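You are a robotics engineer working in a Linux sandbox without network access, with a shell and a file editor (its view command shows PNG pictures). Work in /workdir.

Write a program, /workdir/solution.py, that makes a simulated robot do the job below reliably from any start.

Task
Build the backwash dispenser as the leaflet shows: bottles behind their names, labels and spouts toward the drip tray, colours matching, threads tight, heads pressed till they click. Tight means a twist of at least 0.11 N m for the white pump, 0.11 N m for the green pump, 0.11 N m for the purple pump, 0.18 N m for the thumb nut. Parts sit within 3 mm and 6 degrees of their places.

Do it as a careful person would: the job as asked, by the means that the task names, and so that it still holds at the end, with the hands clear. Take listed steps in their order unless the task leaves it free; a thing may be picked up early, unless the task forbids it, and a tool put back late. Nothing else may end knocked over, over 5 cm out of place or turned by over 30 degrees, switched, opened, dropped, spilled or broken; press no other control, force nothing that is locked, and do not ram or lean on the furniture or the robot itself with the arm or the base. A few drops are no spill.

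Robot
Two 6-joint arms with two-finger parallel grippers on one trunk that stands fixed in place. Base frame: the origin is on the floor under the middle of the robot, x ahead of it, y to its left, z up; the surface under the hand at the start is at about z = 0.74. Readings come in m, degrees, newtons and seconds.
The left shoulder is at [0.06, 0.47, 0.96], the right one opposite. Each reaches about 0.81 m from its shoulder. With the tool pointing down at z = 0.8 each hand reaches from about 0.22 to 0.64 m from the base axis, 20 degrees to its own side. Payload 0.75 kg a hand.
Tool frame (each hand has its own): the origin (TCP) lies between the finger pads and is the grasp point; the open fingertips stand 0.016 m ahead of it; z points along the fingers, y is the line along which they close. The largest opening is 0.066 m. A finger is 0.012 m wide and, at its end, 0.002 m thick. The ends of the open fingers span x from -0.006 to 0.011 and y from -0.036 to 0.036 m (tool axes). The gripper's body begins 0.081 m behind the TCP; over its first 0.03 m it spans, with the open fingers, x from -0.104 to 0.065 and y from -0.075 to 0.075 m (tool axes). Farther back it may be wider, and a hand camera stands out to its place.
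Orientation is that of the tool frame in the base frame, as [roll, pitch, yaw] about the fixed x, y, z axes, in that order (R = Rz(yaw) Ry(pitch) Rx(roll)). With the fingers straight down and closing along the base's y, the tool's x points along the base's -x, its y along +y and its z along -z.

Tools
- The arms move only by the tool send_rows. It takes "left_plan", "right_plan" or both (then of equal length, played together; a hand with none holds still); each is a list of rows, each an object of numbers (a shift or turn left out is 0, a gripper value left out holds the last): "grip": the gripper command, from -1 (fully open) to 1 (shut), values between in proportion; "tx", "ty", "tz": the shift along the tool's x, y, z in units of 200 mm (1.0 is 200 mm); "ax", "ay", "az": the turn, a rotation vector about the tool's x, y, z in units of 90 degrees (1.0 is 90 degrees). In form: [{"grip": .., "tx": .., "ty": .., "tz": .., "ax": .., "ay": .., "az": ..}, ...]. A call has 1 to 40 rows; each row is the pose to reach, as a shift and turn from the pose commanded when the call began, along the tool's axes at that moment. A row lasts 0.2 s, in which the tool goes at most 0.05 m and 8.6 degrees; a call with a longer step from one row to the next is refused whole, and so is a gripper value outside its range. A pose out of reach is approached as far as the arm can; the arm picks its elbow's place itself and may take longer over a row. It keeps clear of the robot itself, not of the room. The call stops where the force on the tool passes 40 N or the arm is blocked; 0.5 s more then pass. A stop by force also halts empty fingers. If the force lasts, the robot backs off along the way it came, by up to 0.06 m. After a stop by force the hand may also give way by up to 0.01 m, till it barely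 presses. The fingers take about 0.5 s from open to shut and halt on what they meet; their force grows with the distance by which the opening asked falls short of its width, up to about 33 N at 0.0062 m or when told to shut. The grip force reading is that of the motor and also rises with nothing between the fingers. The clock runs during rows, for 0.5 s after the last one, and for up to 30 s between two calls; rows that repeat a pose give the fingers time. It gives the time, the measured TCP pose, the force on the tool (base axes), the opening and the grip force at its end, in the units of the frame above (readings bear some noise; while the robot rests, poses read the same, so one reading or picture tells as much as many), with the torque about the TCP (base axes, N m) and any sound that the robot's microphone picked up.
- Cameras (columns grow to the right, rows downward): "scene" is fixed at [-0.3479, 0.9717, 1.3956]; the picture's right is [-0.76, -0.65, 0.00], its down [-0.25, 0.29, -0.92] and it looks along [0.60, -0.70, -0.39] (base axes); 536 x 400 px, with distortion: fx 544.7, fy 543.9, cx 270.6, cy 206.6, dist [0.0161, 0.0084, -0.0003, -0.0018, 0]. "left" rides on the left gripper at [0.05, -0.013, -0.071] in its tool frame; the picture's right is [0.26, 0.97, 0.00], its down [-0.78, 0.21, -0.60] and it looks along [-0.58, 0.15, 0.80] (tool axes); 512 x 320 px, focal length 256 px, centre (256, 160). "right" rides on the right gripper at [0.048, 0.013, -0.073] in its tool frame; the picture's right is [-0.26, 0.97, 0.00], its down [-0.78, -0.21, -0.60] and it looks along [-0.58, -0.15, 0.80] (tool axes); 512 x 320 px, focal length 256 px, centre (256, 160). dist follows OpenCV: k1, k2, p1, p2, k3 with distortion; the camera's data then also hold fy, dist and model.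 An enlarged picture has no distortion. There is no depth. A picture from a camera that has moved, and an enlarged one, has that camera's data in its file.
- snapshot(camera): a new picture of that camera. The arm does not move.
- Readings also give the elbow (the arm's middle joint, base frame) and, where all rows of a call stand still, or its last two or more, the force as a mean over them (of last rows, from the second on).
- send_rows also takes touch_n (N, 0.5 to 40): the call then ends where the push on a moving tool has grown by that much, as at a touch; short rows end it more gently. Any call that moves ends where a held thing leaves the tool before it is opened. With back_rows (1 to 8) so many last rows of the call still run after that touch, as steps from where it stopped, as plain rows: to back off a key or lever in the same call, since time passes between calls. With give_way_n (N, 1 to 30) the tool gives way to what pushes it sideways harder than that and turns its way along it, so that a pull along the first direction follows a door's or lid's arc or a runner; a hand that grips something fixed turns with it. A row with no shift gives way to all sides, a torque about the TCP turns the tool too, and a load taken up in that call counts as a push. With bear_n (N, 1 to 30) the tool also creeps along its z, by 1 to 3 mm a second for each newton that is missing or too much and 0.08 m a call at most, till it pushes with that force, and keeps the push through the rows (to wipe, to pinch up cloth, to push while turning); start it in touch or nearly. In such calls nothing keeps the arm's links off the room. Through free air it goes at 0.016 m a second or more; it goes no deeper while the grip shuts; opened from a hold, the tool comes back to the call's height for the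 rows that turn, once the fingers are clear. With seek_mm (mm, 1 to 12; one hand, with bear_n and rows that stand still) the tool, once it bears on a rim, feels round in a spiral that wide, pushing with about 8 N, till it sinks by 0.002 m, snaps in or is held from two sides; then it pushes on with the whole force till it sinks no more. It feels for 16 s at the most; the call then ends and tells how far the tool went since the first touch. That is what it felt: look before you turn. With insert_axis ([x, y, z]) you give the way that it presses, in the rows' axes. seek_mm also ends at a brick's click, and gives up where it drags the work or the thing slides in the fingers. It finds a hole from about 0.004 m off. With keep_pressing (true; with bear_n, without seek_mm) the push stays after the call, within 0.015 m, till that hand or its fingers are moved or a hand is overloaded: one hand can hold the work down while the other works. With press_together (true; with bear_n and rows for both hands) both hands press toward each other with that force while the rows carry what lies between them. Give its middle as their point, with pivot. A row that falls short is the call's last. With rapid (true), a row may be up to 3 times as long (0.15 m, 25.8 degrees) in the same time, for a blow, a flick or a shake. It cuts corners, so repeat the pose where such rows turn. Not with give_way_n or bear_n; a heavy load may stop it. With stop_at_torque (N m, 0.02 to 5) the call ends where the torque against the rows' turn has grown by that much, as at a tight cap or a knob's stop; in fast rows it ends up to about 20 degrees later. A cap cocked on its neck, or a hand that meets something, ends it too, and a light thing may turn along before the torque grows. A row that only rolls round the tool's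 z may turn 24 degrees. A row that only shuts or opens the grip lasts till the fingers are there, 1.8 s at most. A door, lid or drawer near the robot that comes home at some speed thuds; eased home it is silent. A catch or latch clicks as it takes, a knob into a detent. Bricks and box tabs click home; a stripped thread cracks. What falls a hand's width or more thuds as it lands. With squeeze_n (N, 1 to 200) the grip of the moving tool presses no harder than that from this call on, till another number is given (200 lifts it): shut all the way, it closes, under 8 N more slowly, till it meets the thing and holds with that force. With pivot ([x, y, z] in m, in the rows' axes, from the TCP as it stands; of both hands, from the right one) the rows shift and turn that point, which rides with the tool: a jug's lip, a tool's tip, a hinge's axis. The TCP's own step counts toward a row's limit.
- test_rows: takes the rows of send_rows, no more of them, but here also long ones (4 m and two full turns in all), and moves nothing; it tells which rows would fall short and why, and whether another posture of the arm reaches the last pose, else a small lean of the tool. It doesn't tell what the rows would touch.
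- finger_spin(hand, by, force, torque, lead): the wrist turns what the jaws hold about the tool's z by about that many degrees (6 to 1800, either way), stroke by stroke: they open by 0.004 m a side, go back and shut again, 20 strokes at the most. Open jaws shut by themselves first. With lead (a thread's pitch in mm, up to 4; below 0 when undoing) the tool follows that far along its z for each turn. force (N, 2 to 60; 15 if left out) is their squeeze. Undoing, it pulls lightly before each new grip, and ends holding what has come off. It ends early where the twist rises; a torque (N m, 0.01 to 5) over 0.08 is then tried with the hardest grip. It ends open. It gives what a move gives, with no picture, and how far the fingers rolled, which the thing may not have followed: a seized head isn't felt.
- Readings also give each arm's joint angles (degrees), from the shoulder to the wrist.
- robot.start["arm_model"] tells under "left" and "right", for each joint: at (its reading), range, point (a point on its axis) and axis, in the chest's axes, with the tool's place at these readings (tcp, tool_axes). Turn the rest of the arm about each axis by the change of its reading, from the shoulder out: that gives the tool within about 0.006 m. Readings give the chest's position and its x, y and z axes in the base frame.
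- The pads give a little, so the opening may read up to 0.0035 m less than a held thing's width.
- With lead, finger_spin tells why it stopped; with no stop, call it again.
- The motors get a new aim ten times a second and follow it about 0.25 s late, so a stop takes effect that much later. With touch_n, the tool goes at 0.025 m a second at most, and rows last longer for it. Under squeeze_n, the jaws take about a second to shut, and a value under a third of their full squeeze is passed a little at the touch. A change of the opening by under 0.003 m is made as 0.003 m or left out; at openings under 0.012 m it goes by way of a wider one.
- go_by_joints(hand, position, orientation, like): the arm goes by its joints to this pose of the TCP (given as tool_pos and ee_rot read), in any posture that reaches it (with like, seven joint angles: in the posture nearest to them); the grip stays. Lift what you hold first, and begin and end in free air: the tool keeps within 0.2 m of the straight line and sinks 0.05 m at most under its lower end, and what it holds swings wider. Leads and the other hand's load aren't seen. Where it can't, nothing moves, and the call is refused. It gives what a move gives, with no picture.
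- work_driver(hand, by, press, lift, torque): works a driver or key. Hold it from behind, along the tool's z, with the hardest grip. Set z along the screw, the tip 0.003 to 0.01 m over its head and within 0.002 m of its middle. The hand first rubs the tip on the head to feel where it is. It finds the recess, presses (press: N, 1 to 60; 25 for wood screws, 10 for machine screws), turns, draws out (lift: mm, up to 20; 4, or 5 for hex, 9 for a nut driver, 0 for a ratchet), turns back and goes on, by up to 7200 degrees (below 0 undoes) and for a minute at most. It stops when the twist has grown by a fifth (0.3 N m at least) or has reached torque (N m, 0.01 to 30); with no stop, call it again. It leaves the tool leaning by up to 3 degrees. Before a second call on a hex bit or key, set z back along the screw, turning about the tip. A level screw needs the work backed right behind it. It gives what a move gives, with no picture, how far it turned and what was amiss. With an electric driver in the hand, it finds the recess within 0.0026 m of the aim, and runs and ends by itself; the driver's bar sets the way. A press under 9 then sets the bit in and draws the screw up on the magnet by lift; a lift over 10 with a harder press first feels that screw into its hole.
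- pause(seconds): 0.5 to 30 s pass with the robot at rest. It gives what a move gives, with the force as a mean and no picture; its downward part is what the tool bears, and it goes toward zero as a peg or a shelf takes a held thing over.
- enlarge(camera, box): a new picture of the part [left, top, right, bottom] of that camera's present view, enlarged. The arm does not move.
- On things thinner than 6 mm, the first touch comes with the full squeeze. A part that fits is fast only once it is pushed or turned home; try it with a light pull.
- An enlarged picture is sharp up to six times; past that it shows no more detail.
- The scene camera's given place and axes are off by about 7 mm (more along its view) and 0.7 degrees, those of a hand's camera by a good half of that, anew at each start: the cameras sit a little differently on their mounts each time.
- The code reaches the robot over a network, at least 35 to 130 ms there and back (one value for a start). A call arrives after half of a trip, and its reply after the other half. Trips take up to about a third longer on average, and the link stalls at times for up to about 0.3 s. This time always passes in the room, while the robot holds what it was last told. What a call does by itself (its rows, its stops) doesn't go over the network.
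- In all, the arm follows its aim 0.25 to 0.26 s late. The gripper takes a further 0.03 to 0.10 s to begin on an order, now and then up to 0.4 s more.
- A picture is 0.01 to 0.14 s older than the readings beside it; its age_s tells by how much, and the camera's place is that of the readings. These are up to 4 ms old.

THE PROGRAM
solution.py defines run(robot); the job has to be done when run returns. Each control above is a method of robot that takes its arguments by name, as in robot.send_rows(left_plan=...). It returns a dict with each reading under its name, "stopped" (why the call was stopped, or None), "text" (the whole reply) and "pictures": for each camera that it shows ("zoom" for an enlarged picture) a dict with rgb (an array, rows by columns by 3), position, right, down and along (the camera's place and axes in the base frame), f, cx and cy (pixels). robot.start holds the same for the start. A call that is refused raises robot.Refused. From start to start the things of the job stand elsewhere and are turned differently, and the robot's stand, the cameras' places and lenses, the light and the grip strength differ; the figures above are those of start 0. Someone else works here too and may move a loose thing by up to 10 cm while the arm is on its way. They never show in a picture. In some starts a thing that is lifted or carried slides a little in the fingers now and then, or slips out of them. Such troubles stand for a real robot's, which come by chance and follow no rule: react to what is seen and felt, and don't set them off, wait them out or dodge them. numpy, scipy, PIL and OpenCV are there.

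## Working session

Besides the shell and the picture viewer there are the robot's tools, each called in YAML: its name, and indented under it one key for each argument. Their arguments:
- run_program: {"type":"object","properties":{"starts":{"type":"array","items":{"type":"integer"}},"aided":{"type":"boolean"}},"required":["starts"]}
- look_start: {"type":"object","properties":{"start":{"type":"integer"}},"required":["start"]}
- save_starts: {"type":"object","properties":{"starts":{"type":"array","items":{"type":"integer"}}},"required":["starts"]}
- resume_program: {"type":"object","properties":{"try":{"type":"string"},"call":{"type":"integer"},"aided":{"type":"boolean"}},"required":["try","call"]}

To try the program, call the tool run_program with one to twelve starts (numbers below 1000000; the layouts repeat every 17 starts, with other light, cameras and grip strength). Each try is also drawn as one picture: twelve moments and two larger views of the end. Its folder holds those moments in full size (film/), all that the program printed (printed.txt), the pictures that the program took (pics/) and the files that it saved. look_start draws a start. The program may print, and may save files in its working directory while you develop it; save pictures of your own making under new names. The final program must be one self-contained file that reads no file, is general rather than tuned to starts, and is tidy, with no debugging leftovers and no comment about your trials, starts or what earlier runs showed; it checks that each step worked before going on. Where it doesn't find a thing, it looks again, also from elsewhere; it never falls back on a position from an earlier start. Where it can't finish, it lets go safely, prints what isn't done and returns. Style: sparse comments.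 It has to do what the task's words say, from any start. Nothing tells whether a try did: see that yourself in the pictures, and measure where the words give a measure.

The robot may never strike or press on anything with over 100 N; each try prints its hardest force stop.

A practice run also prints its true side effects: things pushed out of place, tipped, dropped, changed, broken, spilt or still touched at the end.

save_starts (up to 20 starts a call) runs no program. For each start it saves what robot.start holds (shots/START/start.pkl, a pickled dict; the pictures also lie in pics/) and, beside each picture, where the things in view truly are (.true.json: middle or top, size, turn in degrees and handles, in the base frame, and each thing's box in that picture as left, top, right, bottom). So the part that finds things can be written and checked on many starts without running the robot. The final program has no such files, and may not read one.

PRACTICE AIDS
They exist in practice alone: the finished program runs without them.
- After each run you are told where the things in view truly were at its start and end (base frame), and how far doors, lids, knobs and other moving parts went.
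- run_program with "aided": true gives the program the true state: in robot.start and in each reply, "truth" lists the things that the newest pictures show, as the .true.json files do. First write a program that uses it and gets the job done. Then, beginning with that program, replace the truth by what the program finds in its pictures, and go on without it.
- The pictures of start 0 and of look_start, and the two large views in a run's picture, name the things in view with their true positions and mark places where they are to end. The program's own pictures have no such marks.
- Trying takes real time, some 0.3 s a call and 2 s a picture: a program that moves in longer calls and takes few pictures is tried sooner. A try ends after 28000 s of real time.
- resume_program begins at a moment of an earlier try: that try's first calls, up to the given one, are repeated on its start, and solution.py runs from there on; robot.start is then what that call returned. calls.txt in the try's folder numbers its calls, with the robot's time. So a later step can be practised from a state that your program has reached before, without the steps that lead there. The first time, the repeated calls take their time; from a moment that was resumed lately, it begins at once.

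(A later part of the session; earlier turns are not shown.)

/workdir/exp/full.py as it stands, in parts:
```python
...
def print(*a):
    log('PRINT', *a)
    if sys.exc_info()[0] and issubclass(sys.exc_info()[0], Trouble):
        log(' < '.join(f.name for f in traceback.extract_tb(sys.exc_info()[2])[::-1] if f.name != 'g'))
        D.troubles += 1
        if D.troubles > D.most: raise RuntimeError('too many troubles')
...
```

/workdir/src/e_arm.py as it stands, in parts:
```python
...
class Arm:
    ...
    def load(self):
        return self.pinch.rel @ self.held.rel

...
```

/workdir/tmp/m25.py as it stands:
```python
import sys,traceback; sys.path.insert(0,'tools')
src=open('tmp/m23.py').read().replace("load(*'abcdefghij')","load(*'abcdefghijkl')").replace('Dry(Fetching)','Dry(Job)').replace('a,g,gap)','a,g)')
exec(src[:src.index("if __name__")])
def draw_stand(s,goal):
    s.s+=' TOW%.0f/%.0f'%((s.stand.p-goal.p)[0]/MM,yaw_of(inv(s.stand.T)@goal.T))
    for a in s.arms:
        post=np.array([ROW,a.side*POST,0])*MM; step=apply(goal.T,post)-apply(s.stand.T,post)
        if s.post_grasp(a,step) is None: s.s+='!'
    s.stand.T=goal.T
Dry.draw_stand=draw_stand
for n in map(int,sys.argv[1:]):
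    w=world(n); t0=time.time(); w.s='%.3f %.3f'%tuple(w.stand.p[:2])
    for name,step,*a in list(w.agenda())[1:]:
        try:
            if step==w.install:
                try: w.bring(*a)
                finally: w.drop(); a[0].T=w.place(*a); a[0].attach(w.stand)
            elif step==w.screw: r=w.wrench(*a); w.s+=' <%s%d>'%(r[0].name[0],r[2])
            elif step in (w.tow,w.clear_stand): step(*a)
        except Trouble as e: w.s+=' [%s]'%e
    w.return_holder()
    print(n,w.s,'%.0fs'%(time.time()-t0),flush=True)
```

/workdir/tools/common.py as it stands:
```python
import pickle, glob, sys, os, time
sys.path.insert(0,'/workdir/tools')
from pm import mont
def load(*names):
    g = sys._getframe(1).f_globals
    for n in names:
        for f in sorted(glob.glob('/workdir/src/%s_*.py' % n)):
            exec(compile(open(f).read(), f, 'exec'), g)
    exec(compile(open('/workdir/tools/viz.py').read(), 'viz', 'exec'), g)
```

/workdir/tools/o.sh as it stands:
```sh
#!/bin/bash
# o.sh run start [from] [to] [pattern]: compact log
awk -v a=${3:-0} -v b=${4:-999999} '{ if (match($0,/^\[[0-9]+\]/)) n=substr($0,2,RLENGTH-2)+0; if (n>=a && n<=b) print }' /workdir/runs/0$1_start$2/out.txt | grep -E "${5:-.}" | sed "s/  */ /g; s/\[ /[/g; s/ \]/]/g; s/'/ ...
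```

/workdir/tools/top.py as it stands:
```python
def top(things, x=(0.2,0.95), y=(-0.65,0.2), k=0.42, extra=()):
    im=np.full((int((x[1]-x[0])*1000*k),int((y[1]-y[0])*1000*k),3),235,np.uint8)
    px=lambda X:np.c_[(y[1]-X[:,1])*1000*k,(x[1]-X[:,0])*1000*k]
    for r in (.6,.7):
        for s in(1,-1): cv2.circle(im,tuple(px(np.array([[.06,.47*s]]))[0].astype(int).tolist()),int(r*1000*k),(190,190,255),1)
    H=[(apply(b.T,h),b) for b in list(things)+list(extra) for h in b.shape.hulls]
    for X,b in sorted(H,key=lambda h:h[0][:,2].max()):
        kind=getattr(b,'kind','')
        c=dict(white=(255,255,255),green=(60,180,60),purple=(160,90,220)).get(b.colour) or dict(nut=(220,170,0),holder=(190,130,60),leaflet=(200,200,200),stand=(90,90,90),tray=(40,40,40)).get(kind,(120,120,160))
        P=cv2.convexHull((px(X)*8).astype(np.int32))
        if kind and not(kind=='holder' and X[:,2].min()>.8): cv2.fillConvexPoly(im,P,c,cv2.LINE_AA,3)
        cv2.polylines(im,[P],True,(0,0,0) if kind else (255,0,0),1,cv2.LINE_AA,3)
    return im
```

run_program:
  starts: [68,69,72,76,78,79,81,82]
  aided: true

```text
start 68: the program ran to its end; ended at 2531 s after 1658 calls; force stops 0; side effects: none; picture: runs/031_start68/film.png
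truly, at the start (base frame, m): shampoo refill bottle middle [0.527, 0.346, 0.802], turned -87.0 degrees; conditioner refill bottle middle [0.449, 0.448, 0.802], turned 71.0 degrees; toner refill bottle middle [0.583, 0.26, 0.802], turned -82.0 degrees; locking bar middle [0.669, 0.354, 0.758], turned -84.0 degrees; drip tray middle [0.426, -0.145, 0.749], turned -87.0 degrees; drip grid middle [0.395, 0.218, 0.755], turned -103.0 degrees; white pump middle [0.452, -0.434, 0.755], turned 64.0 degrees; white pump head middle [0.572, -0.353, 0.749], turned -44.0 degrees; green pump middle [0.472, -0.069, 0.759], turned 120.0 degrees; green pump head middle [0.665, -0.503, 0.749], turned -13.0 degrees; purple pump middle [0.394, -0.481, 0.755], turned 49.0 degrees; purple pump head middle [0.556, -0.277, 0.749], turned -96.0 degrees; thumb nut middle [0.386, -0.377, 0.748], turned -159.0 degrees; thumb nut middle [0.442, -0.318, 0.748], turned -112.0 degrees; pump holder middle [0.664, -0.303, 0.796], turned -87.0 degrees; dispenser stand middle [0.593, -0.007, 0.804], turned -87.0 degrees
truly, at the end (base frame, m): shampoo refill bottle middle [0.576, 0.076, 0.814], turned -74.0 degrees; conditioner refill bottle middle [0.596, 0.01, 0.814], turned -74.0 degrees; toner refill bottle middle [0.615, -0.057, 0.814], turned -75.0 degrees; locking bar middle [0.596, 0.01, 0.852], turned -73.0 degrees; drip tray middle [0.536, -0.008, 0.761], turned -73.0 degrees; drip grid middle [0.536, -0.008, 0.771], turned -74.0 degrees; white pump middle [0.576, 0.076, 0.833], turned -154.0 degrees; white pump head middle [0.56, 0.072, 0.902], turned -74.0 degrees; green pump middle [0.596, 0.01, 0.833], turned -164.0 degrees; green pump head middle [0.58, 0.005, 0.901], turned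 -73.0 degrees; purple pump middle [0.615, -0.057, 0.833], turned -175.0 degrees; purple pump head middle [0.599, -0.062, 0.901], turned -73.0 degrees; thumb nut middle [0.632, -0.113, 0.864], turned -72.0 degrees; thumb nut middle [0.559, 0.132, 0.864], turned 39.0 degrees

start 69: the program ran to its end; ended at 1885 s after 1155 calls; force stops 0; side effects: none; picture: runs/031_start69/film.png
truly, at the start (base frame, m): shampoo refill bottle middle [0.517, 0.447, 0.802], turned -103.0 degrees; conditioner refill bottle middle [0.425, 0.418, 0.802], turned -135.0 degrees; toner refill bottle middle [0.468, 0.328, 0.802], turned -51.0 degrees; locking bar middle [0.606, 0.432, 0.758], turned -86.0 degrees; drip tray middle [0.444, -0.038, 0.749], turned -86.0 degrees; drip grid middle [0.394, 0.212, 0.755], turned -84.0 degrees; white pump middle [0.421, -0.258, 0.752], turned -41.0 degrees; white pump head middle [0.587, -0.234, 0.749], turned -75.0 degrees; green pump middle [0.442, 0.061, 0.761], turned -6.0 degrees; green pump head middle [0.568, -0.397, 0.749], turned 81.0 degrees; purple pump middle [0.741, -0.227, 0.759], turned -81.0 degrees; purple pump head middle [0.596, -0.179, 0.749], turned -99.0 degrees; thumb nut middle [0.469, -0.178, 0.748], turned 158.0 degrees; thumb nut middle [0.47, -0.368, 0.748], turned -144.0 degrees; dispenser stand middle [0.588, 0.102, 0.804], turned -88.0 degrees; pump holder middle [0.702, -0.184, 0.796], turned -86.0 degrees
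truly, at the end (base frame, m): shampoo refill bottle middle [0.577, 0.176, 0.814], turned -81.0 degrees; conditioner refill bottle middle [0.587, 0.107, 0.814], turned -83.0 degrees; toner refill bottle middle [0.597, 0.038, 0.814], turned -81.0 degrees; locking bar middle [0.586, 0.107, 0.852], turned -82.0 degrees; drip tray middle [0.527, 0.099, 0.761], turned -81.0 degrees; drip grid middle [0.527, 0.099, 0.771], turned 99.0 degrees; white pump middle [0.421, -0.258, 0.752], turned -41.0 degrees; white pump head middle [0.587, -0.234, 0.749], turned -75.0 degrees; green pump middle [0.587, 0.107, 0.833], turned 137.0 degrees; green pump head middle [0.568, -0.397, 0.749], turned 81.0 degrees; purple pump middle [0.748, -0.224, 0.759], turned -68.0 degrees; purple pump head middle [0.596, -0.179, 0.749], turned -99.0 degrees; thumb nut middle [0.568, 0.234, 0.864], turned 111.0 degrees; thumb nut middle [0.606, -0.02, 0.864], turned -79.0 degrees

start 72: the program ran to its end; ended at 833 s after 562 calls; force stops 0; side effects: bw grid on the floor; picture: runs/031_start72/film.png
truly, at the start (base frame, m): shampoo refill bottle middle [0.488, 0.295, 0.802], turned -72.0 degrees; conditioner refill bottle middle [0.532, 0.426, 0.802], turned -13.0 degrees; toner refill bottle middle [0.492, 0.195, 0.802], turned -66.0 degrees; locking bar middle [0.621, 0.284, 0.758], turned -110.0 degrees; drip tray middle [0.356, -0.161, 0.749], turned -101.0 degrees; drip grid middle [0.384, 0.208, 0.755], turned -103.0 degrees; white pump middle [0.338, -0.335, 0.755], turned -57.0 degrees; white pump head middle [0.452, -0.354, 0.749], turned -101.0 degrees; green pump middle [0.613, -0.471, 0.752], turned 11.0 degrees; green pump head middle [0.428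, -0.425, 0.749], turned -120.0 degrees; purple pump middle [0.648, -0.263, 0.755], turned -31.0 degrees; purple pump head middle [0.445, -0.246, 0.749], turned -105.0 degrees; thumb nut middle [0.685, -0.387, 0.748], turned -142.0 degrees; thumb nut middle [0.355, -0.508, 0.748], turned 88.0 degrees; pump holder middle [0.546, -0.321, 0.796], turned -101.0 degrees; dispenser stand middle [0.53, -0.026, 0.804], turned -96.0 degrees
truly, at the end (base frame, m): shampoo refill bottle middle [0.488, 0.295, 0.802], turned -72.0 degrees; conditioner refill bottle middle [0.532, 0.426, 0.802], turned -13.0 degrees; toner refill bottle middle [0.492, 0.195, 0.802], turned -66.0 degrees; locking bar middle [0.621, 0.284, 0.758], turned -110.0 degrees; drip tray middle [0.505, -0.023, 0.761], turned 84.0 degrees; white pump middle [0.338, -0.335, 0.755], turned -57.0 degrees; white pump head middle [0.452, -0.354, 0.749], turned -101.0 degrees; green pump middle [0.613, -0.471, 0.752], turned 11.0 degrees; green pump head middle [0.428, -0.425, 0.749], turned -120.0 degrees; purple pump middle [0.648, -0.263, 0.755], turned -31.0 degrees; purple pump head middle [0.445, -0.246, 0.749], turned -105.0 degrees; thumb nut middle [0.685, -0.387, 0.748], turned -142.0 degrees; thumb nut middle [0.355, -0.508, 0.748], turned 88.0 degrees; pump holder middle [0.546, -0.321, 0.796], turned -101.0 degrees

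start 76: the program ran to its end; ended at 2478 s after 1650 calls; force stops 0; side effects: none; picture: runs/031_start76/film.png
truly, at the start (base frame, m): shampoo refill bottle middle [0.452, 0.376, 0.802], turned -66.0 degrees; conditioner refill bottle middle [0.421, 0.538, 0.802], turned 76.0 degrees; toner refill bottle middle [0.447, 0.287, 0.802], turned -64.0 degrees; locking bar middle [0.539, 0.395, 0.758], turned -78.0 degrees; drip tray middle [0.405, -0.057, 0.749], turned -61.0 degrees; drip grid middle [0.326, 0.384, 0.755], turned -65.0 degrees; white pump middle [0.422, -0.133, 0.762], turned -151.0 degrees; white pump head middle [0.553, -0.261, 0.749], turned -81.0 degrees; green pump middle [0.497, -0.377, 0.752], turned 156.0 degrees; green pump head middle [0.507, -0.326, 0.749], turned -83.0 degrees; purple pump middle [0.679, -0.058, 0.752], turned 52.0 degrees; purple pump head middle [0.464, -0.201, 0.749], turned -82.0 degrees; thumb nut middle [0.38, -0.293, 0.748], turned -72.0 degrees; thumb nut middle [0.437, -0.267, 0.748], turned 29.0 degrees; dispenser stand middle [0.545, 0.077, 0.804], turned -84.0 degrees; bar rest middle [0.539, 0.395, 0.747], turned -78.0 degrees
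truly, at the end (base frame, m): shampoo refill bottle middle [0.573, 0.15, 0.814], turned -85.0 degrees; conditioner refill bottle middle [0.581, 0.08, 0.814], turned -85.0 degrees; toner refill bottle middle [0.588, 0.011, 0.814], turned -86.0 degrees; locking bar middle [0.58, 0.082, 0.852], turned -84.0 degrees; drip tray middle [0.52, 0.074, 0.761], turned -84.0 degrees; drip grid middle [0.521, 0.073, 0.771], turned 96.0 degrees; white pump middle [0.573, 0.15, 0.833], turned 114.0 degrees; white pump head middle [0.557, 0.148, 0.901], turned -84.0 degrees; green pump middle [0.581, 0.08, 0.833], turned 166.0 degrees; green pump head middle [0.564, 0.079, 0.901], turned -84.0 degrees; purple pump middle [0.588, 0.011, 0.833], turned -167.0 degrees; purple pump head middle [0.572, 0.009, 0.901], turned -85.0 degrees; thumb nut middle [0.595, -0.047, 0.864], turned 22.0 degrees; thumb nut middle [0.567, 0.208, 0.864], turned 6.0 degrees; bar rest middle [0.539, 0.395, 0.747], turned -78.0 degrees

start 78: the program ran to its end; ended at 1527 s after 1007 calls; force stops 0; side effects: none; picture: runs/031_start78/film.png
truly, at the start (base frame, m): shampoo refill bottle middle [0.442, 0.318, 0.802], turned -94.0 degrees; conditioner refill bottle middle [0.351, 0.458, 0.802], turned -113.0 degrees; toner refill bottle middle [0.456, 0.237, 0.802], turned -107.0 degrees; locking bar middle [0.579, 0.402, 0.758], turned -98.0 degrees; drip tray middle [0.376, -0.091, 0.749], turned -88.0 degrees; drip grid middle [0.347, 0.221, 0.755], turned -97.0 degrees; white pump middle [0.418, -0.053, 0.76], turned -30.0 degrees; white pump head middle [0.518, -0.235, 0.749], turned -94.0 degrees; green pump middle [0.308, -0.247, 0.755], turned 94.0 degrees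; green pump head middle [0.507, -0.338, 0.749], turned 18.0 degrees; purple pump middle [0.708, -0.241, 0.752], turned -57.0 degrees; purple pump head middle [0.494, -0.148, 0.749], turned -93.0 degrees; thumb nut middle [0.43, -0.435, 0.748], turned 90.0 degrees; thumb nut middle [0.429, -0.322, 0.748], turned 100.0 degrees; dispenser stand middle [0.545, 0.046, 0.804], turned -88.0 degrees; pump holder middle [0.619, -0.24, 0.796], turned -81.0 degrees
truly, at the end (base frame, m): shampoo refill bottle middle [0.576, 0.117, 0.814], turned -88.0 degrees; conditioner refill bottle middle [0.579, 0.046, 0.814], turned -90.0 degrees; toner refill bottle middle [0.582, -0.023, 0.814], turned -89.0 degrees; locking bar middle [0.579, 0.047, 0.852], turned 92.0 degrees; drip tray middle [0.518, 0.044, 0.761], turned -88.0 degrees; drip grid middle [0.518, 0.045, 0.771], turned 91.0 degrees; white pump middle [0.36, 0.065, 0.755], turned -150.0 degrees; white pump head middle [0.518, -0.235, 0.749], turned -94.0 degrees; green pump middle [0.579, 0.046, 0.833], turned -149.0 degrees; green pump head middle [0.507, -0.338, 0.749], turned 18.0 degrees; purple pump middle [0.708, -0.241, 0.752], turned -57.0 degrees; purple pump head middle [0.494, -0.148, 0.749], turned -93.0 degrees; thumb nut middle [0.584, -0.082, 0.864], turned -153.0 degrees; thumb nut middle [0.575, 0.174, 0.864], turned -7.0 degrees

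start 79: the program ran to its end; ended at 2451 s after 1620 calls; force stops 0; side effects: none; picture: runs/031_start79/film.png
truly, at the start (base frame, m): shampoo refill bottle middle [0.462, 0.26, 0.802], turned -79.0 degrees; conditioner refill bottle middle [0.384, 0.343, 0.802], turned 122.0 degrees; toner refill bottle middle [0.509, 0.144, 0.802], turned 150.0 degrees; locking bar middle [0.6, 0.298, 0.758], turned -84.0 degrees; drip tray middle [0.427, -0.162, 0.749], turned -76.0 degrees; drip grid middle [0.386, 0.142, 0.755], turned 84.0 degrees; white pump middle [0.748, -0.466, 0.752], turned -116.0 degrees; white pump head middle [0.454, -0.32, 0.749], turned -85.0 degrees; green pump middle [0.348, -0.365, 0.749], turned 137.0 degrees; green pump head middle [0.533, -0.414, 0.749], turned 79.0 degrees; purple pump middle [0.407, -0.483, 0.759], turned 141.0 degrees; purple pump head middle [0.56, -0.334, 0.749], turned 165.0 degrees; thumb nut middle [0.435, -0.491, 0.748], turned 36.0 degrees; thumb nut middle [0.35, -0.178, 0.748], turned -112.0 degrees; dispenser stand middle [0.572, -0.075, 0.804], turned -87.0 degrees; pump holder middle [0.669, -0.405, 0.796], turned -86.0 degrees
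truly, at the end (base frame, m): shampoo refill bottle middle [0.557, 0.01, 0.814], turned -75.0 degrees; conditioner refill bottle middle [0.576, -0.058, 0.814], turned -76.0 degrees; toner refill bottle middle [0.595, -0.125, 0.814], turned -75.0 degrees; locking bar middle [0.577, -0.057, 0.852], turned -74.0 degrees; drip tray middle [0.517, -0.074, 0.761], turned -74.0 degrees; drip grid middle [0.518, -0.073, 0.771], turned 105.0 degrees; white pump middle [0.557, 0.01, 0.833], turned -164.0 degrees; white pump head middle [0.541, 0.005, 0.901], turned -74.0 degrees; green pump middle [0.576, -0.058, 0.833], turned -146.0 degrees; green pump head middle [0.56, -0.062, 0.901], turned -74.0 degrees; purple pump middle [0.595, -0.125, 0.833], turned -174.0 degrees; purple pump head middle [0.579, -0.13, 0.901], turned -74.0 degrees; thumb nut middle [0.541, 0.066, 0.864], turned 153.0 degrees; thumb nut middle [0.611, -0.181, 0.864], turned 163.0 degrees

start 81: the program ran to its end; ended at 2262 s after 1497 calls; force stops 0; side effects: none; picture: runs/031_start81/film.png
truly, at the start (base frame, m): shampoo refill bottle middle [0.453, 0.391, 0.802], turned 158.0 degrees; conditioner refill bottle middle [0.353, 0.499, 0.802], turned 16.0 degrees; toner refill bottle middle [0.452, 0.268, 0.802], turned -102.0 degrees; locking bar middle [0.562, 0.413, 0.758], turned -88.0 degrees; drip tray middle [0.355, 0.003, 0.749], turned -83.0 degrees; drip grid middle [0.343, 0.267, 0.755], turned 68.0 degrees; white pump middle [0.62, -0.375, 0.752], turned -100.0 degrees; white pump head middle [0.502, -0.228, 0.749], turned -105.0 degrees; green pump middle [0.335, -0.095, 0.76], turned 162.0 degrees; green pump head middle [0.536, -0.413,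 0.749], turned 167.0 degrees; purple pump middle [0.411, -0.102, 0.755], turned -18.0 degrees; purple pump head middle [0.488, -0.165, 0.749], turned -80.0 degrees; thumb nut middle [0.378, -0.237, 0.748], turned -46.0 degrees; thumb nut middle [0.7, -0.139, 0.748], turned -100.0 degrees; dispenser stand middle [0.536, 0.069, 0.804], turned -87.0 degrees; pump holder middle [0.6, -0.254, 0.796], turned -79.0 degrees
truly, at the end (base frame, m): shampoo refill bottle middle [0.569, 0.14, 0.814], turned -89.0 degrees; conditioner refill bottle middle [0.572, 0.07, 0.814], turned -89.0 degrees; toner refill bottle middle [0.575, 0.001, 0.814], turned -86.0 degrees; locking bar middle [0.573, 0.07, 0.852], turned -87.0 degrees; drip tray middle [0.512, 0.068, 0.761], turned -88.0 degrees; drip grid middle [0.511, 0.068, 0.771], turned -87.0 degrees; white pump middle [0.569, 0.14, 0.833], turned -140.0 degrees; white pump head middle [0.553, 0.14, 0.901], turned -88.0 degrees; green pump middle [0.572, 0.07, 0.833], turned -155.0 degrees; green pump head middle [0.556, 0.07, 0.901], turned -88.0 degrees; purple pump middle [0.575, 0.001, 0.833], turned 43.0 degrees; purple pump head middle [0.558, 0.0, 0.901], turned -86.0 degrees; thumb nut middle [0.577, -0.057, 0.864], turned 35.0 degrees; thumb nut middle [0.567, 0.198, 0.864], turned -68.0 degrees

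start 82: the program ran to its end; ended at 865 s after 581 calls; force stops 0; side effects: none; picture: runs/031_start82/film.png
truly, at the start (base frame, m): shampoo refill bottle middle [0.449, 0.366, 0.802], turned -69.0 degrees; conditioner refill bottle middle [0.437, 0.468, 0.802], turned -97.0 degrees; toner refill bottle middle [0.479, 0.244, 0.802], turned -99.0 degrees; locking bar middle [0.584, 0.379, 0.758], turned -74.0 degrees; drip tray middle [0.419, -0.142, 0.749], turned -102.0 degrees; drip grid middle [0.34, 0.192, 0.755], turned 118.0 degrees; white pump middle [0.477, -0.366, 0.755], turned 39.0 degrees; white pump head middle [0.543, -0.268, 0.749], turned 44.0 degrees; green pump middle [0.53, -0.455, 0.755], turned -132.0 degrees; green pump head middle [0.577, -0.374, 0.749], turned -94.0 degrees; purple pump middle [0.62, -0.455, 0.755], turned -164.0 degrees; purple pump head middle [0.533, -0.173, 0.749], turned 117.0 degrees; thumb nut middle [0.392, -0.392, 0.748], turned 132.0 degrees; thumb nut middle [0.731, -0.294, 0.748], turned 17.0 degrees; dispenser stand middle [0.565, 0.016, 0.804], turned -84.0 degrees
truly, at the end (base frame, m): shampoo refill bottle middle [0.552, 0.092, 0.814], turned -78.0 degrees; conditioner refill bottle middle [0.566, 0.024, 0.814], turned -78.0 degrees; toner refill bottle middle [0.581, -0.044, 0.814], turned -78.0 degrees; locking bar middle [0.567, 0.024, 0.852], turned -78.0 degrees; drip tray middle [0.507, 0.012, 0.761], turned -78.0 degrees; drip grid middle [0.508, 0.011, 0.771], turned -78.0 degrees; white pump middle [0.477, -0.366, 0.755], turned 39.0 degrees; white pump head middle [0.543, -0.268, 0.749], turned 44.0 degrees; green pump middle [0.53, -0.455, 0.755],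 turned -132.0 degrees; green pump head middle [0.577, -0.374, 0.749], turned -94.0 degrees; purple pump middle [0.429, -0.219, 0.755], turned 112.0 degrees; purple pump head middle [0.533, -0.173, 0.749], turned 117.0 degrees; thumb nut middle [0.392, -0.392, 0.748], turned 132.0 degrees; thumb nut middle [0.731, -0.294, 0.748], turned 17.0 degrees
```

```bash
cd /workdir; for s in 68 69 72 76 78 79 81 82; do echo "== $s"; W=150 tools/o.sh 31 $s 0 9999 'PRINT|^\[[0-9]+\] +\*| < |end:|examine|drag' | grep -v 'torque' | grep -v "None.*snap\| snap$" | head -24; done
```

```text
== 68
[1658] end: real 2803 s, cpu 181 s, clock 2530.6
== 69
[460] * send_rows stopped in row 10 (left hand): the held thing left the tool; the commanded pose is now the None
[460] PRINT Trouble: the bar slipped out.
[460] send < follow < slide < lift < fetch < bring < install < persist
[1096] drag ([692.5 -49.5 739.9] yaw 2.9 tilt 0.1, [691.7 -48.2 739.8] yaw 4.8 tilt 0.1)
[1133] PRINT Trouble: the purple pump is out of reach.
[1133] in_the_way < uncover < fetch < bring < install < persist
[1133] PRINT Trouble: the purple pump is out of reach.
[1133] in_the_way < uncover < fetch < bring < install < persist
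[1133] PRINT Trouble: the purple pump is out of reach.
[1133] in_the_way < uncover < fetch < bring < install < persist
[1133] PRINT Trouble: the purple pump is out of reach.
[1133] in_the_way < uncover < fetch < bring < install < persist
[1133] PRINT Not done: fitting the purple pump, and the steps after it.
[1151] drag ([698.8 -183.8 739.9] yaw 6.5 tilt 0.0, [703.3 -187.7 740.] yaw 4.8 tilt 0.1)
[1155] end: real 1981 s, cpu 130 s, clock 1885.1
== 72
[164] * send_rows stopped in row 15 (left hand): the held thing left the tool; the commanded pose is now the thud
[164] PRINT Trouble: the grid slipped out.
[164] send < follow < travel < go < install < persist
[294] PRINT Trouble: cannot find: [grid].
[294] survey < regain < fetch < bring < install < persist
[429] PRINT Trouble: cannot find: [grid].
[429] survey < regain < fetch < bring < install < persist
[559] PRINT Trouble: cannot find: [grid].
[559] survey < regain < fetch < bring < install < persist
[559] PRINT Not done: fitting the grid, and the steps after it.
[562] end: real 655 s, cpu 152 s, clock 833.3
== 76
[1089] drag ([660.5 -331.3 740.] yaw 8.2 tilt 0.0, [655.5 -330.2 740.1] yaw 6.8 tilt 0.2)
[1608] PRINT Not done: the white head is off its place.
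[1646] drag ([639.2 -211.2 740.1] yaw 6.3 tilt 0.1, [641.2 -211.1 740.1] yaw 6.8 tilt 0.2)
[1650] end: real 2740 s, cpu 169 s, clock 2478.0
== 78
[634] PRINT Trouble: the fingers miss the nut.
[634] stroke < screw < persist
[970] PRINT Trouble: the right arm cannot get there.
[970] slide < haul < drag < shift_holder < uncover < fetch < bring < install < persist
[979] PRINT Trouble: the right arm cannot get there.
[979] slide < haul < drag < shift_holder < uncover < fetch < bring < install < persist
[988] PRINT Trouble: the right arm cannot get there.
[988] slide < haul < drag < shift_holder < uncover < fetch < bring < install < persist
[997] PRINT Trouble: the right arm cannot get there.
[997] slide < haul < drag < shift_holder < uncover < fetch < bring < install < persist
[1000] PRINT Not done: fitting the purple pump, and the steps after it.
[1007] end: real 1603 s, cpu 111 s, clock 1527.3
== 79
[232] examine (False, grid)
[232] PRINT Trouble: the grid does not sit right.
[232] install < persist
[241] examine (False, grid)
[1224] drag ([687.4 -624.1 740.] yaw 5.8 tilt 0.0, [683. -622.6 740.] yaw 3.7 tilt 0.1)
[1616] drag ([668.5 -404.9 740.] yaw 4.8 tilt 0.0, [668.6 -403. 740.] yaw 3.7 tilt 0.1)
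[1620] end: real 2663 s, cpu 191 s, clock 2450.7
== 81
[428] drag ([621.5 -349.4 740.] yaw 12.1 tilt 0.1, [620.4 -350.5 740.] yaw 11.1 tilt 0.1)
[1493] drag ([599.9 -256.2 740.] yaw 9.7 tilt 0.1, [601.1 -252.4 740.] yaw 11.1 tilt 0.1)
[1497] end: real 2499 s, cpu 158 s, clock 2261.5
== 82
[544] PRINT Trouble: the right arm cannot get there.
[544] slide < haul < drag < shift_holder < uncover < fetch < bring < install < persist
[553] PRINT Trouble: the right arm cannot get there.
[553] slide < haul < drag < shift_holder < uncover < fetch < bring < install < persist
[562] PRINT Trouble: the right arm cannot get there.
[562] slide < haul < drag < shift_holder < uncover < fetch < bring < install < persist
[571] PRINT Trouble: the right arm cannot get there.
[571] slide < haul < drag < shift_holder < uncover < fetch < bring < install < persist
[574] PRINT Not done: fitting the nut, and the steps after it.
[581] end: real 727 s, cpu 96 s, clock 864.7
```

```bash
cd /workdir && W=200 tools/o.sh 31 72 150 168; python - <<'E'
import pickle
L=pickle.load(open('/workdir/runs/031_start72/log.pkl','rb'))['calls']
for c in L[158:165]: print(c['n'],c['name'],c['opt'],c['clock'],c['left_tool_pos'],c['left_ee_rot'],c['left_finger_gap'])
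L=pickle.load(open('/workdir/runs/031_start69/log.pkl','rb'))['calls']
for c in L[457:461]: print(c['n'],c['name'],c['opt'],c['clock'],c['left_tool_pos'],c['left_ee_rot'],c['left_finger_gap'])
E
W=200 tools/o.sh 31 69 455 500;  W=200 tools/o.sh 31 69 1075 1133 | tail -14; cat tmp/m26.py
```

```text
[151] sight [-1.06 -1. -0.73 -0.7 2.54 0.02] sc 0.95 F [0.6 1.4 -1.7] err [0.4 -1.1 -1.5] tilt 0
[151] STEP install (tray,) True ([0.505, -0.023, 0.761], [0.752, 0.77], 84.0, 0) clock 204.6 real 153
[151] checkpoint 151
[151] plan ==== grid left cost 4.4 direct grasp [-0. 36.7 31.6] yaw 90.0 tilt 145.0 lean 35/35 q [-55. 48. 80. 27. 79. -142.] [-37. 62. 48. -35. 57. 77.]
[154] track (True, grid, 0.73 88, [-0.42 10.48 -0.06] mm [-0.01 -0.01 0.04] deg, [-0.4 -0. -2.66] mm [0.02 -0.01 -0.01] deg)
[156] track (True, grid, 0.75 75, [-0.03 -10.01 0.02] mm [0.03 -0.01 -0.07] deg, [0.19 -0. 0.61] mm [0.03 -0.09 -0.02] deg)
[161] take (True, grid, gap 12.9 of 14.0, [-1.99 -1.44 -2.2] mm [1.4 0.83 -0.05] deg)
[163] measure (0.86 45, [-1.74 -1.36 -0.03] mm [2.24 0.02 0.52] deg, sd, [0.88 0.29 0.95] mm [0.89 0.52 0.63] deg, gap 12.9, ([-0.5, -0.4, -3.1]))
[164] * send_rows stopped in row 15 (left hand): the held thing left the tool; the commanded pose is now the thud
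[164] PRINT Trouble: the grid slipped out.
[164] send < follow < travel < go < install < persist
159 send_rows {'left_plan': 1} 222.1 [0.3762, 0.1702, 0.773] [-179.1, 34.8, -104.6] 0.03
160 send_rows {'left_plan': 1} 222.8 [0.3774, 0.171, 0.7731] [-178.7, 34.8, -104.9] 0.03
161 send_rows {'left_plan': 1, 'squeeze_n': 200} 223.8 [0.3781, 0.172, 0.7732] [-178.5, 34.8, -104.8] 0.0129
162 send_rows {'left_plan': 9} 226.2 [0.3782, 0.1783, 0.8145] [-179.6, 35.5, -104.7] 0.0129
[455] track (True, bar, 0.95 65, [-0.53 0.09 0.03] mm [0.01 -0. 0.14] deg, [-0.2 -0.01 1.37] mm [-0. 0. -0.] deg)
[457] track (True, bar, 0.86 59, [-0.42 0.29 -0.] mm [0.01 0. -0.13] deg, [0.01 -0. -0.03] mm [0. 0.02 0.] deg)
[459] take (True, bar, gap 41.5 of 42.0, [0.7 -0.67 0.29] mm [0.24 0.2 0.15] deg)
[460] * send_rows stopped in row 10 (left hand): the held thing left the tool; the commanded pose is now the None
[460] PRINT Trouble: the bar slipped out.
[460] send < follow < slide < lift < fetch < bring < install < persist
[466] discover (left, 465, [])
[468] recheck (True, bar, False, [603.7 431. 754.] yaw 2.5 tilt 0.6)
[468] plan ==== bar left cost 2.7 direct grasp [0. 44.5 15.3] yaw -90.0 tilt 150.0 lean 30/30 q [9. 55. 63. -27. 70. -71.] [-25. 48. 58. -24. 60. -114.]
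[470] track (True, bar, 0.96 61, [2.45 -1.37 1.44] mm [-0.09 0.82 -0.01] deg, [-0.01 0.01 0.04] mm [-0. -0. 0.] deg)
[472] track (True, bar, 0.86 59, [-0.36 0.08 -0.62] mm [0.34 -0.21 -0.15] deg, [0. -0. -0.05] mm [0. 0. 0.] deg)
[474] take (True, bar, gap 41.5 of 42.0, [0.1 1.74 2.57] mm [-0.33 0. -0.29] deg)
[476] measure (0.80 44, [-0.44 1.8 0.76] mm [-0.78 -0.28 -1.03] deg, sd, [0.31 0.16 0.39] mm [1.4 0.74 0.81] deg, gap 41.5, ([0.1, 1.1, -4.]))
[478] measure (0.90 44, [0.26 0.01 -1.88] mm [-0.35 0.39 -0.16] deg, sd, [0.29 0.15 0.39] mm [1.39 0.64 0.81] deg, gap 41.5, ([-5.8, 3.4, -1.4]))
[480] find_stand (right, 0.88, [-0.89 -0.4 -0.31] mm [-0.21 0.62 0.42] deg, [551.2 100. 740.] yaw 8.8 tilt 0.0)
[483] measure (0.93 172, [0.66 0.04 1.4] mm [1.77 -2.59 0.9] deg, sd, [0.17 0.12 0.14] mm [0.38 0.08 0.26] deg, gap 41.5, ([-5.3, 2.7, -2.3]))
[483] sight [-1.09 3.69 40.53 3.33 -1.77 -0.15] sc 0.92 F [-5.3 2.7 -2.3] err [0.8 0.7 -0.5] tilt 4
[487] measure (0.90 168, [0.22 0.07 0.01] mm [0.05 -0.13 0.03] deg, sd, [0.16 0.12 0.13] mm [0.35 0.07 0.23] deg, gap 41.5, ([0.3, 0.3, -0.6]))
[487] sight [2.63 0.98 38.17 -0.27 -0.54 0.] sc 0.88 F [0.3 0.3 -0.6] err [1. 0.9 0.2] tilt 0
[1130] recheck (True, purple pump, True, [728.1 -64.6 763.6] yaw 101.9 tilt 75.3)
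[1130] plan None
[1133] recheck (True, purple pump, False, [727.9 -66.2 762.8] yaw 102.0 tilt 76.1)
[1133] PRINT Trouble: the purple pump is out of reach.
[1133] in_the_way < uncover < fetch < bring < install < persist
[1133] PRINT Trouble: the purple pump is out of reach.
[1133] in_the_way < uncover < fetch < bring < install < persist
[1133] PRINT Trouble: the purple pump is out of reach.
[1133] in_the_way < uncover < fetch < bring < install < persist
[1133] PRINT Trouble: the purple pump is out of reach.
[1133] in_the_way < uncover < fetch < bring < install < persist
[1133] STEP install (purple pump,) False ([0.733, -0.092, 0.759], [0.726, 0.792], -81.0, 76) clock 1837.0 real 1944
[1133] checkpoint 1133
[1133] PRINT Not done: fitting the purple pump, and the steps after it.
import sys; A=sys.argv[1:]; sys.argv=sys.argv[:1]
exec(open('tmp/m25.py').read()); exec(open('tools/top.py').read())
ims=[]
for n in map(int,A):
    w=world(n); ims.append((str(n),top(w.things,y=(-.65,.6),k=.5)))
    for p in w.all('pump'):
        c,h=w.access(p,w.loose())
        if c>4: print(n,p,ps(p.T),c,h and [a.joints(h.T).round() for a in w.arms])
mont(ims,'tmp/a.png',2)Traceback (most recent call last):
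  File "<stdin>", line 3, in <module>
KeyError: 'clock'
```

```bash
cd /workdir && W=200 tools/o.sh 31 69 1075 1128; cat tools/w.py | head -30; ls runs/031_start69/p011[0-3]*; ls runs/031_start69/p0108* runs/031_start69/p0109*
```

```text
[1078] STEP screw (green pump,) True ([0.587, 0.107, 0.833], [0.764, 0.903], 137.0, 0) clock 1715.0 real 1854
[1078] checkpoint 1078
[1081] track (True, holder, 0.84 0, [3.81 1.3 -0.07] mm [-0.04 0.02 1.08] deg, [-0.74 0. -1.7] mm [-0.09 -0.11 0.17] deg)
[1083] track (True, holder, 0.88 12, [-4.37 0.69 -0.02] mm [-0.01 0. -0.38] deg, [-0.37 -0. -0.36] mm [-0.02 -0.03 0.06] deg)
[1086] take (True, holder, gap 8.0 of 7.4, [-0.75 -0.04 1.2] mm [-0.63 -0.19 0.14] deg)
[1091] haul (([-10.89, 137.67, -0.04]), array([-3. , 0. , -1.1]), np.float64(7.7))
[1096] recheck (True, holder, False, [692.5 -49.5 739.9] yaw 2.9 tilt 0.1)
[1096] drag ([692.5 -49.5 739.9] yaw 2.9 tilt 0.1, [691.7 -48.2 739.8] yaw 4.8 tilt 0.1)
[1098] discover (right, 1098, [purple pump])
[1098] recheck (False, purple pump, False, [736.8 -195. 764.8] yaw 108.6 tilt 75.3)
[1100] discover (right, 1100, [purple pump])
[1102] discover (right, 1102, [purple pump])
[1104] discover (right, 1104, [purple pump])
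[1106] discover (right, 1106, [purple pump])
[1109] discover (right, 1108, [])
[1113] discover (right, 1111, [purple pump])
[1113] recheck (False, purple pump, True, [730.9 -41.9 757.9] yaw 94.9 tilt 90.9)
[1116] discover (right, 1115, [purple pump])
[1119] discover (right, 1118, [purple pump])
[1122] discover (right, 1121, [purple pump])
[1124] discover (right, 1124, [purple pump])
[1127] discover (right, 1126, [])
"""w.py cols scale gamma overlay globs...: montage of dev pictures -> tmp/a.png"""
import sys; sys.path.insert(0,'/workdir/tools')
from common import *; load(*'abcdef')
def read(f):
    p=pickle.load(open(f,'rb')); p['rgb']=cv2.imdecode(p['jpg'],1)[...,::-1]; return p
if __name__=='__main__':
    cols,k,g,over=int(sys.argv[1]),float(sys.argv[2]),float(sys.argv[3]),int(sys.argv[4]); ims=[]
    for f in [f for a in sys.argv[5:] for f in sorted(glob.glob(a))]:
        p=read(f); pic=Picture(p,Node(p['H']@p['mount']))
        B=[Part(a,T,c) for a,c,T in p['things']] if over else []
        ims.append((f[5:-4],draw(pic,B,[Node(p['H'],None,finger_shape(round(float(p['gap'])),0.8))],k,g)))
    mont(ims,'/workdir/tmp/a.png',cols)
runs/031_start69/p01100w.pkl
runs/031_start69/p01102w.pkl
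runs/031_start69/p01104w.pkl
runs/031_start69/p01106w.pkl
runs/031_start69/p01108w.pkl
runs/031_start69/p01109z.pkl
runs/031_start69/p01111w.pkl
runs/031_start69/p01112z.pkl
runs/031_start69/p01113z.pkl
runs/031_start69/p01115w.pkl
runs/031_start69/p01116z.pkl
runs/031_start69/p01118w.pkl
runs/031_start69/p01119z.pkl
runs/031_start69/p01121w.pkl
runs/031_start69/p01122z.pkl
runs/031_start69/p01124w.pkl
runs/031_start69/p01126w.pkl
runs/031_start69/p01127z.pkl
runs/031_start69/p01129w.pkl
runs/031_start69/p01130z.pkl
runs/031_start69/p01132w.pkl
runs/031_start69/p01133z.pkl
runs/031_start69/p01135w.pkl
runs/031_start69/p01136z.pkl
runs/031_start69/p01138w.pkl
runs/031_start69/p01081w.pkl
runs/031_start69/p01083w.pkl
runs/031_start69/p01096w.pkl
runs/031_start69/p01098w.pkl
```

```bash
cd /workdir && python tools/w.py 3 1 1.3 0 runs/031_start69/p01081w.pkl runs/031_start69/p01096w.pkl runs/031_start69/p01132w.pkl runs/031_start69/p01133z.pkl runs/031_start69/p01127z.pkl runs/031_start69/p01130z.pkl
```

```text
(no output)
```

View /workdir/tmp/a.png

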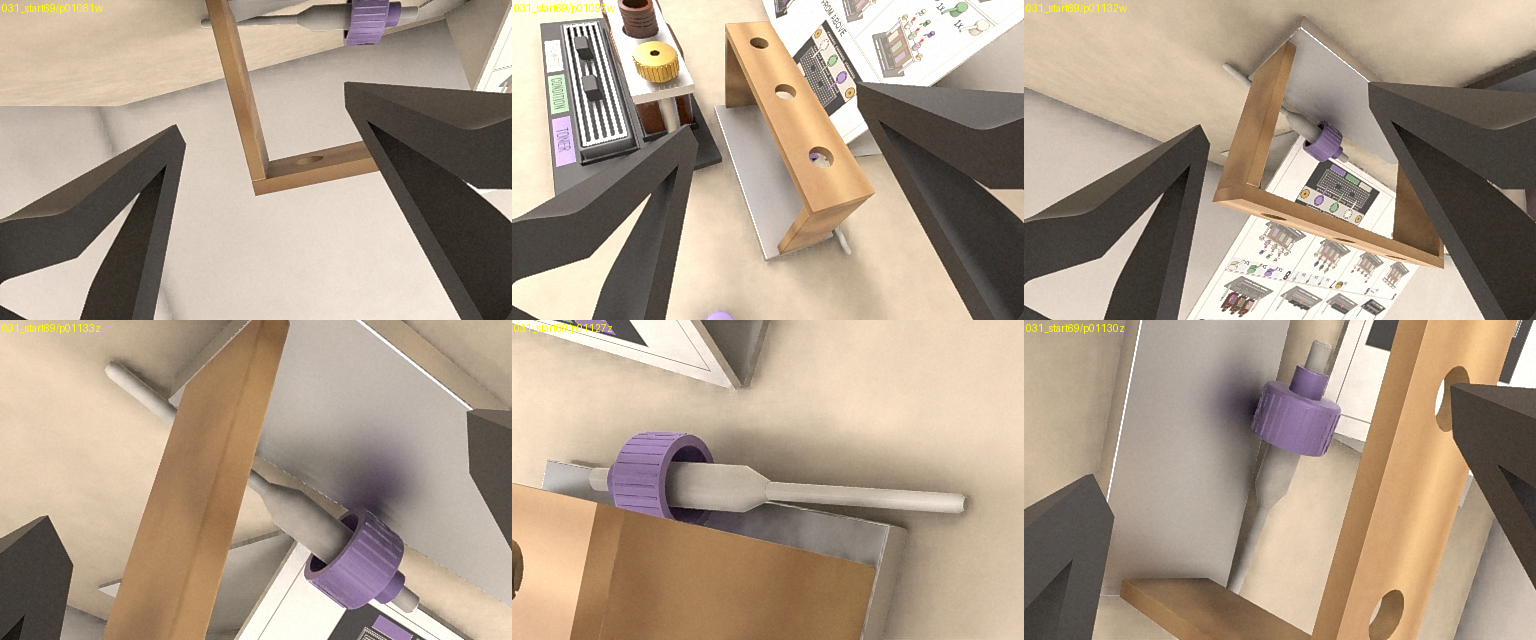

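```bash
cd /workdir && sed -i 's/y=(-.65,.6),k=.5/y=(-.7,.25),k=.7/' tmp/m26.py && python tmp/m26.py 1 10 14 12; W=170 tools/o.sh 31 78 960 980; W=170 tools/o.sh 31 82 515 545
```

```text
1 purple pump [ 728.8 -191.5  763.3] yaw 102.0 tilt 76.0 6.889239645960187 [array([-56.,  81.,  12.,  50.,  78., -65.]), array([23., 62., 52., -1., 21., 27.])]
12 purple pump [ 767.  -263.5  754.4] yaw -73.2 tilt 87.0 8.914190362302033 [array([-55.,  82.,  11.,  47.,  86.,  87.]), array([ 12.,  66.,  48.,  38.,  22., 132.])]
[963] STEP screw (green pump,) True ([0.579, 0.046, 0.833], [0.764, 0.903], -149.0, 0) clock 1456.2 real 1561
[963] checkpoint 963
[966] track (True, holder, 0.94 41, [0.51 -0.27 0.01] mm [-0.04 -0.01 0.45] deg, [-0.12 -0. 0.37] mm [0.09 -0.05 0.11] deg)
[968] track (True, holder, 0.93 43, [-0.12 -0.67 0.03] mm [-0.01 0.01 -0.24] deg, [-0.33 -0. 1.12] mm [0.04 0. 0.05] deg)
[970] take (True, holder, gap 7.9 of 7.4, [-1.3 -0.04 1.56] mm [-0.06 -0.09 0.07] deg)
[970] PRINT Trouble: the right arm cannot get there.
[970] slide < haul < drag < shift_holder < uncover < fetch < bring < install < persist
[975] track (True, holder, 0.93 43, [-0.51 -0.01 0.03] mm [-0.02 0.01 -0.19] deg, [-0.31 -0. 1.05] mm [0.07 0. 0.08] deg)
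[977] track (True, holder, 0.92 36, [0.99 -0.01 0.02] mm [-0.02 -0.01 0.24] deg, [-0.2 -0. 0.65] mm [0.05 -0.04 0.06] deg)
[979] take (True, holder, gap 7.9 of 7.4, [0.51 -0.58 0.17] mm [0.18 0.09 0.28] deg)
[979] PRINT Trouble: the right arm cannot get there.
[979] slide < haul < drag < shift_holder < uncover < fetch < bring < install < persist
[521] sight [0.66 -0.2 -0.06 0.04 -1.75 -0.19] sc 0.89 F [5.7 -2.4 0.4] err [-0.2 -0.6 -0.1] tilt 0
[521] STEP install (bar,) True ([0.567, 0.024, 0.852], [0.848, 0.856], -78.0, 0) clock 751.0 real 646
[521] checkpoint 521
[521] plan ==== purple pump right cost 2.3 relay grasp [-8.7 0. 11.2] yaw 0.0 tilt 67.5 lean 26/27 q [1. 50. 71. 10. 37. -24.] [40. 41. 91. -32. 61. 125.]
[524] track (True, purple pump, 0.95 26, [1.11 -0.17 -3.88] mm [0.11 0.77 0.] deg, [-0.01 -0. -0.01] mm [0. -0. 0.] deg)
[526] track (True, purple pump, 0.92 26, [0.35 -0.19 0.79] mm [0.49 0.12 0.] deg, [0. 0. -0.03] mm [-0. 0. 0.] deg)
[528] take (True, purple pump, gap 32.5 of 33.4, [-1.42 0.47 0.15] mm [-0.13 -0.1 -0.06] deg)
[530] measure (0.92 20, [-1.65 0.16 1.09] mm [-0.05 0.69 -0.06] deg, sd, [0.57 0.27 0.88] mm [1.87 1.67 0.98] deg, gap 32.5, ([1.9, -0.3, -3.]))
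[532] measure (0.88 21, [0.19 0.09 -0.32] mm [-0.24 -0.28 -0.44] deg, sd, [0.42 0.23 0.69] mm [1.87 1.35 0.96] deg, gap 32.5, ([0.3, 1. , 1.1]))
[540] track (True, holder, 0.93 38, [5.02 0.3 -0.06] mm [-0.06 -0.08 -0.59] deg, [0.36 -0.01 -1.69] mm [0.08 -0.16 0.07] deg)
[542] track (True, holder, 0.87 21, [0.06 -0.15 0.01] mm [-0.01 -0.01 0.64] deg, [-0.05 -0. 0.22] mm [0.04 -0.03 0.03] deg)
[544] take (True, holder, gap 7.7 of 7.4, [-0.51 0.98 1.26] mm [0.04 0.15 0.06] deg)
[544] PRINT Trouble: the right arm cannot get there.
[544] slide < haul < drag < shift_holder < uncover < fetch < bring < install < persist
```

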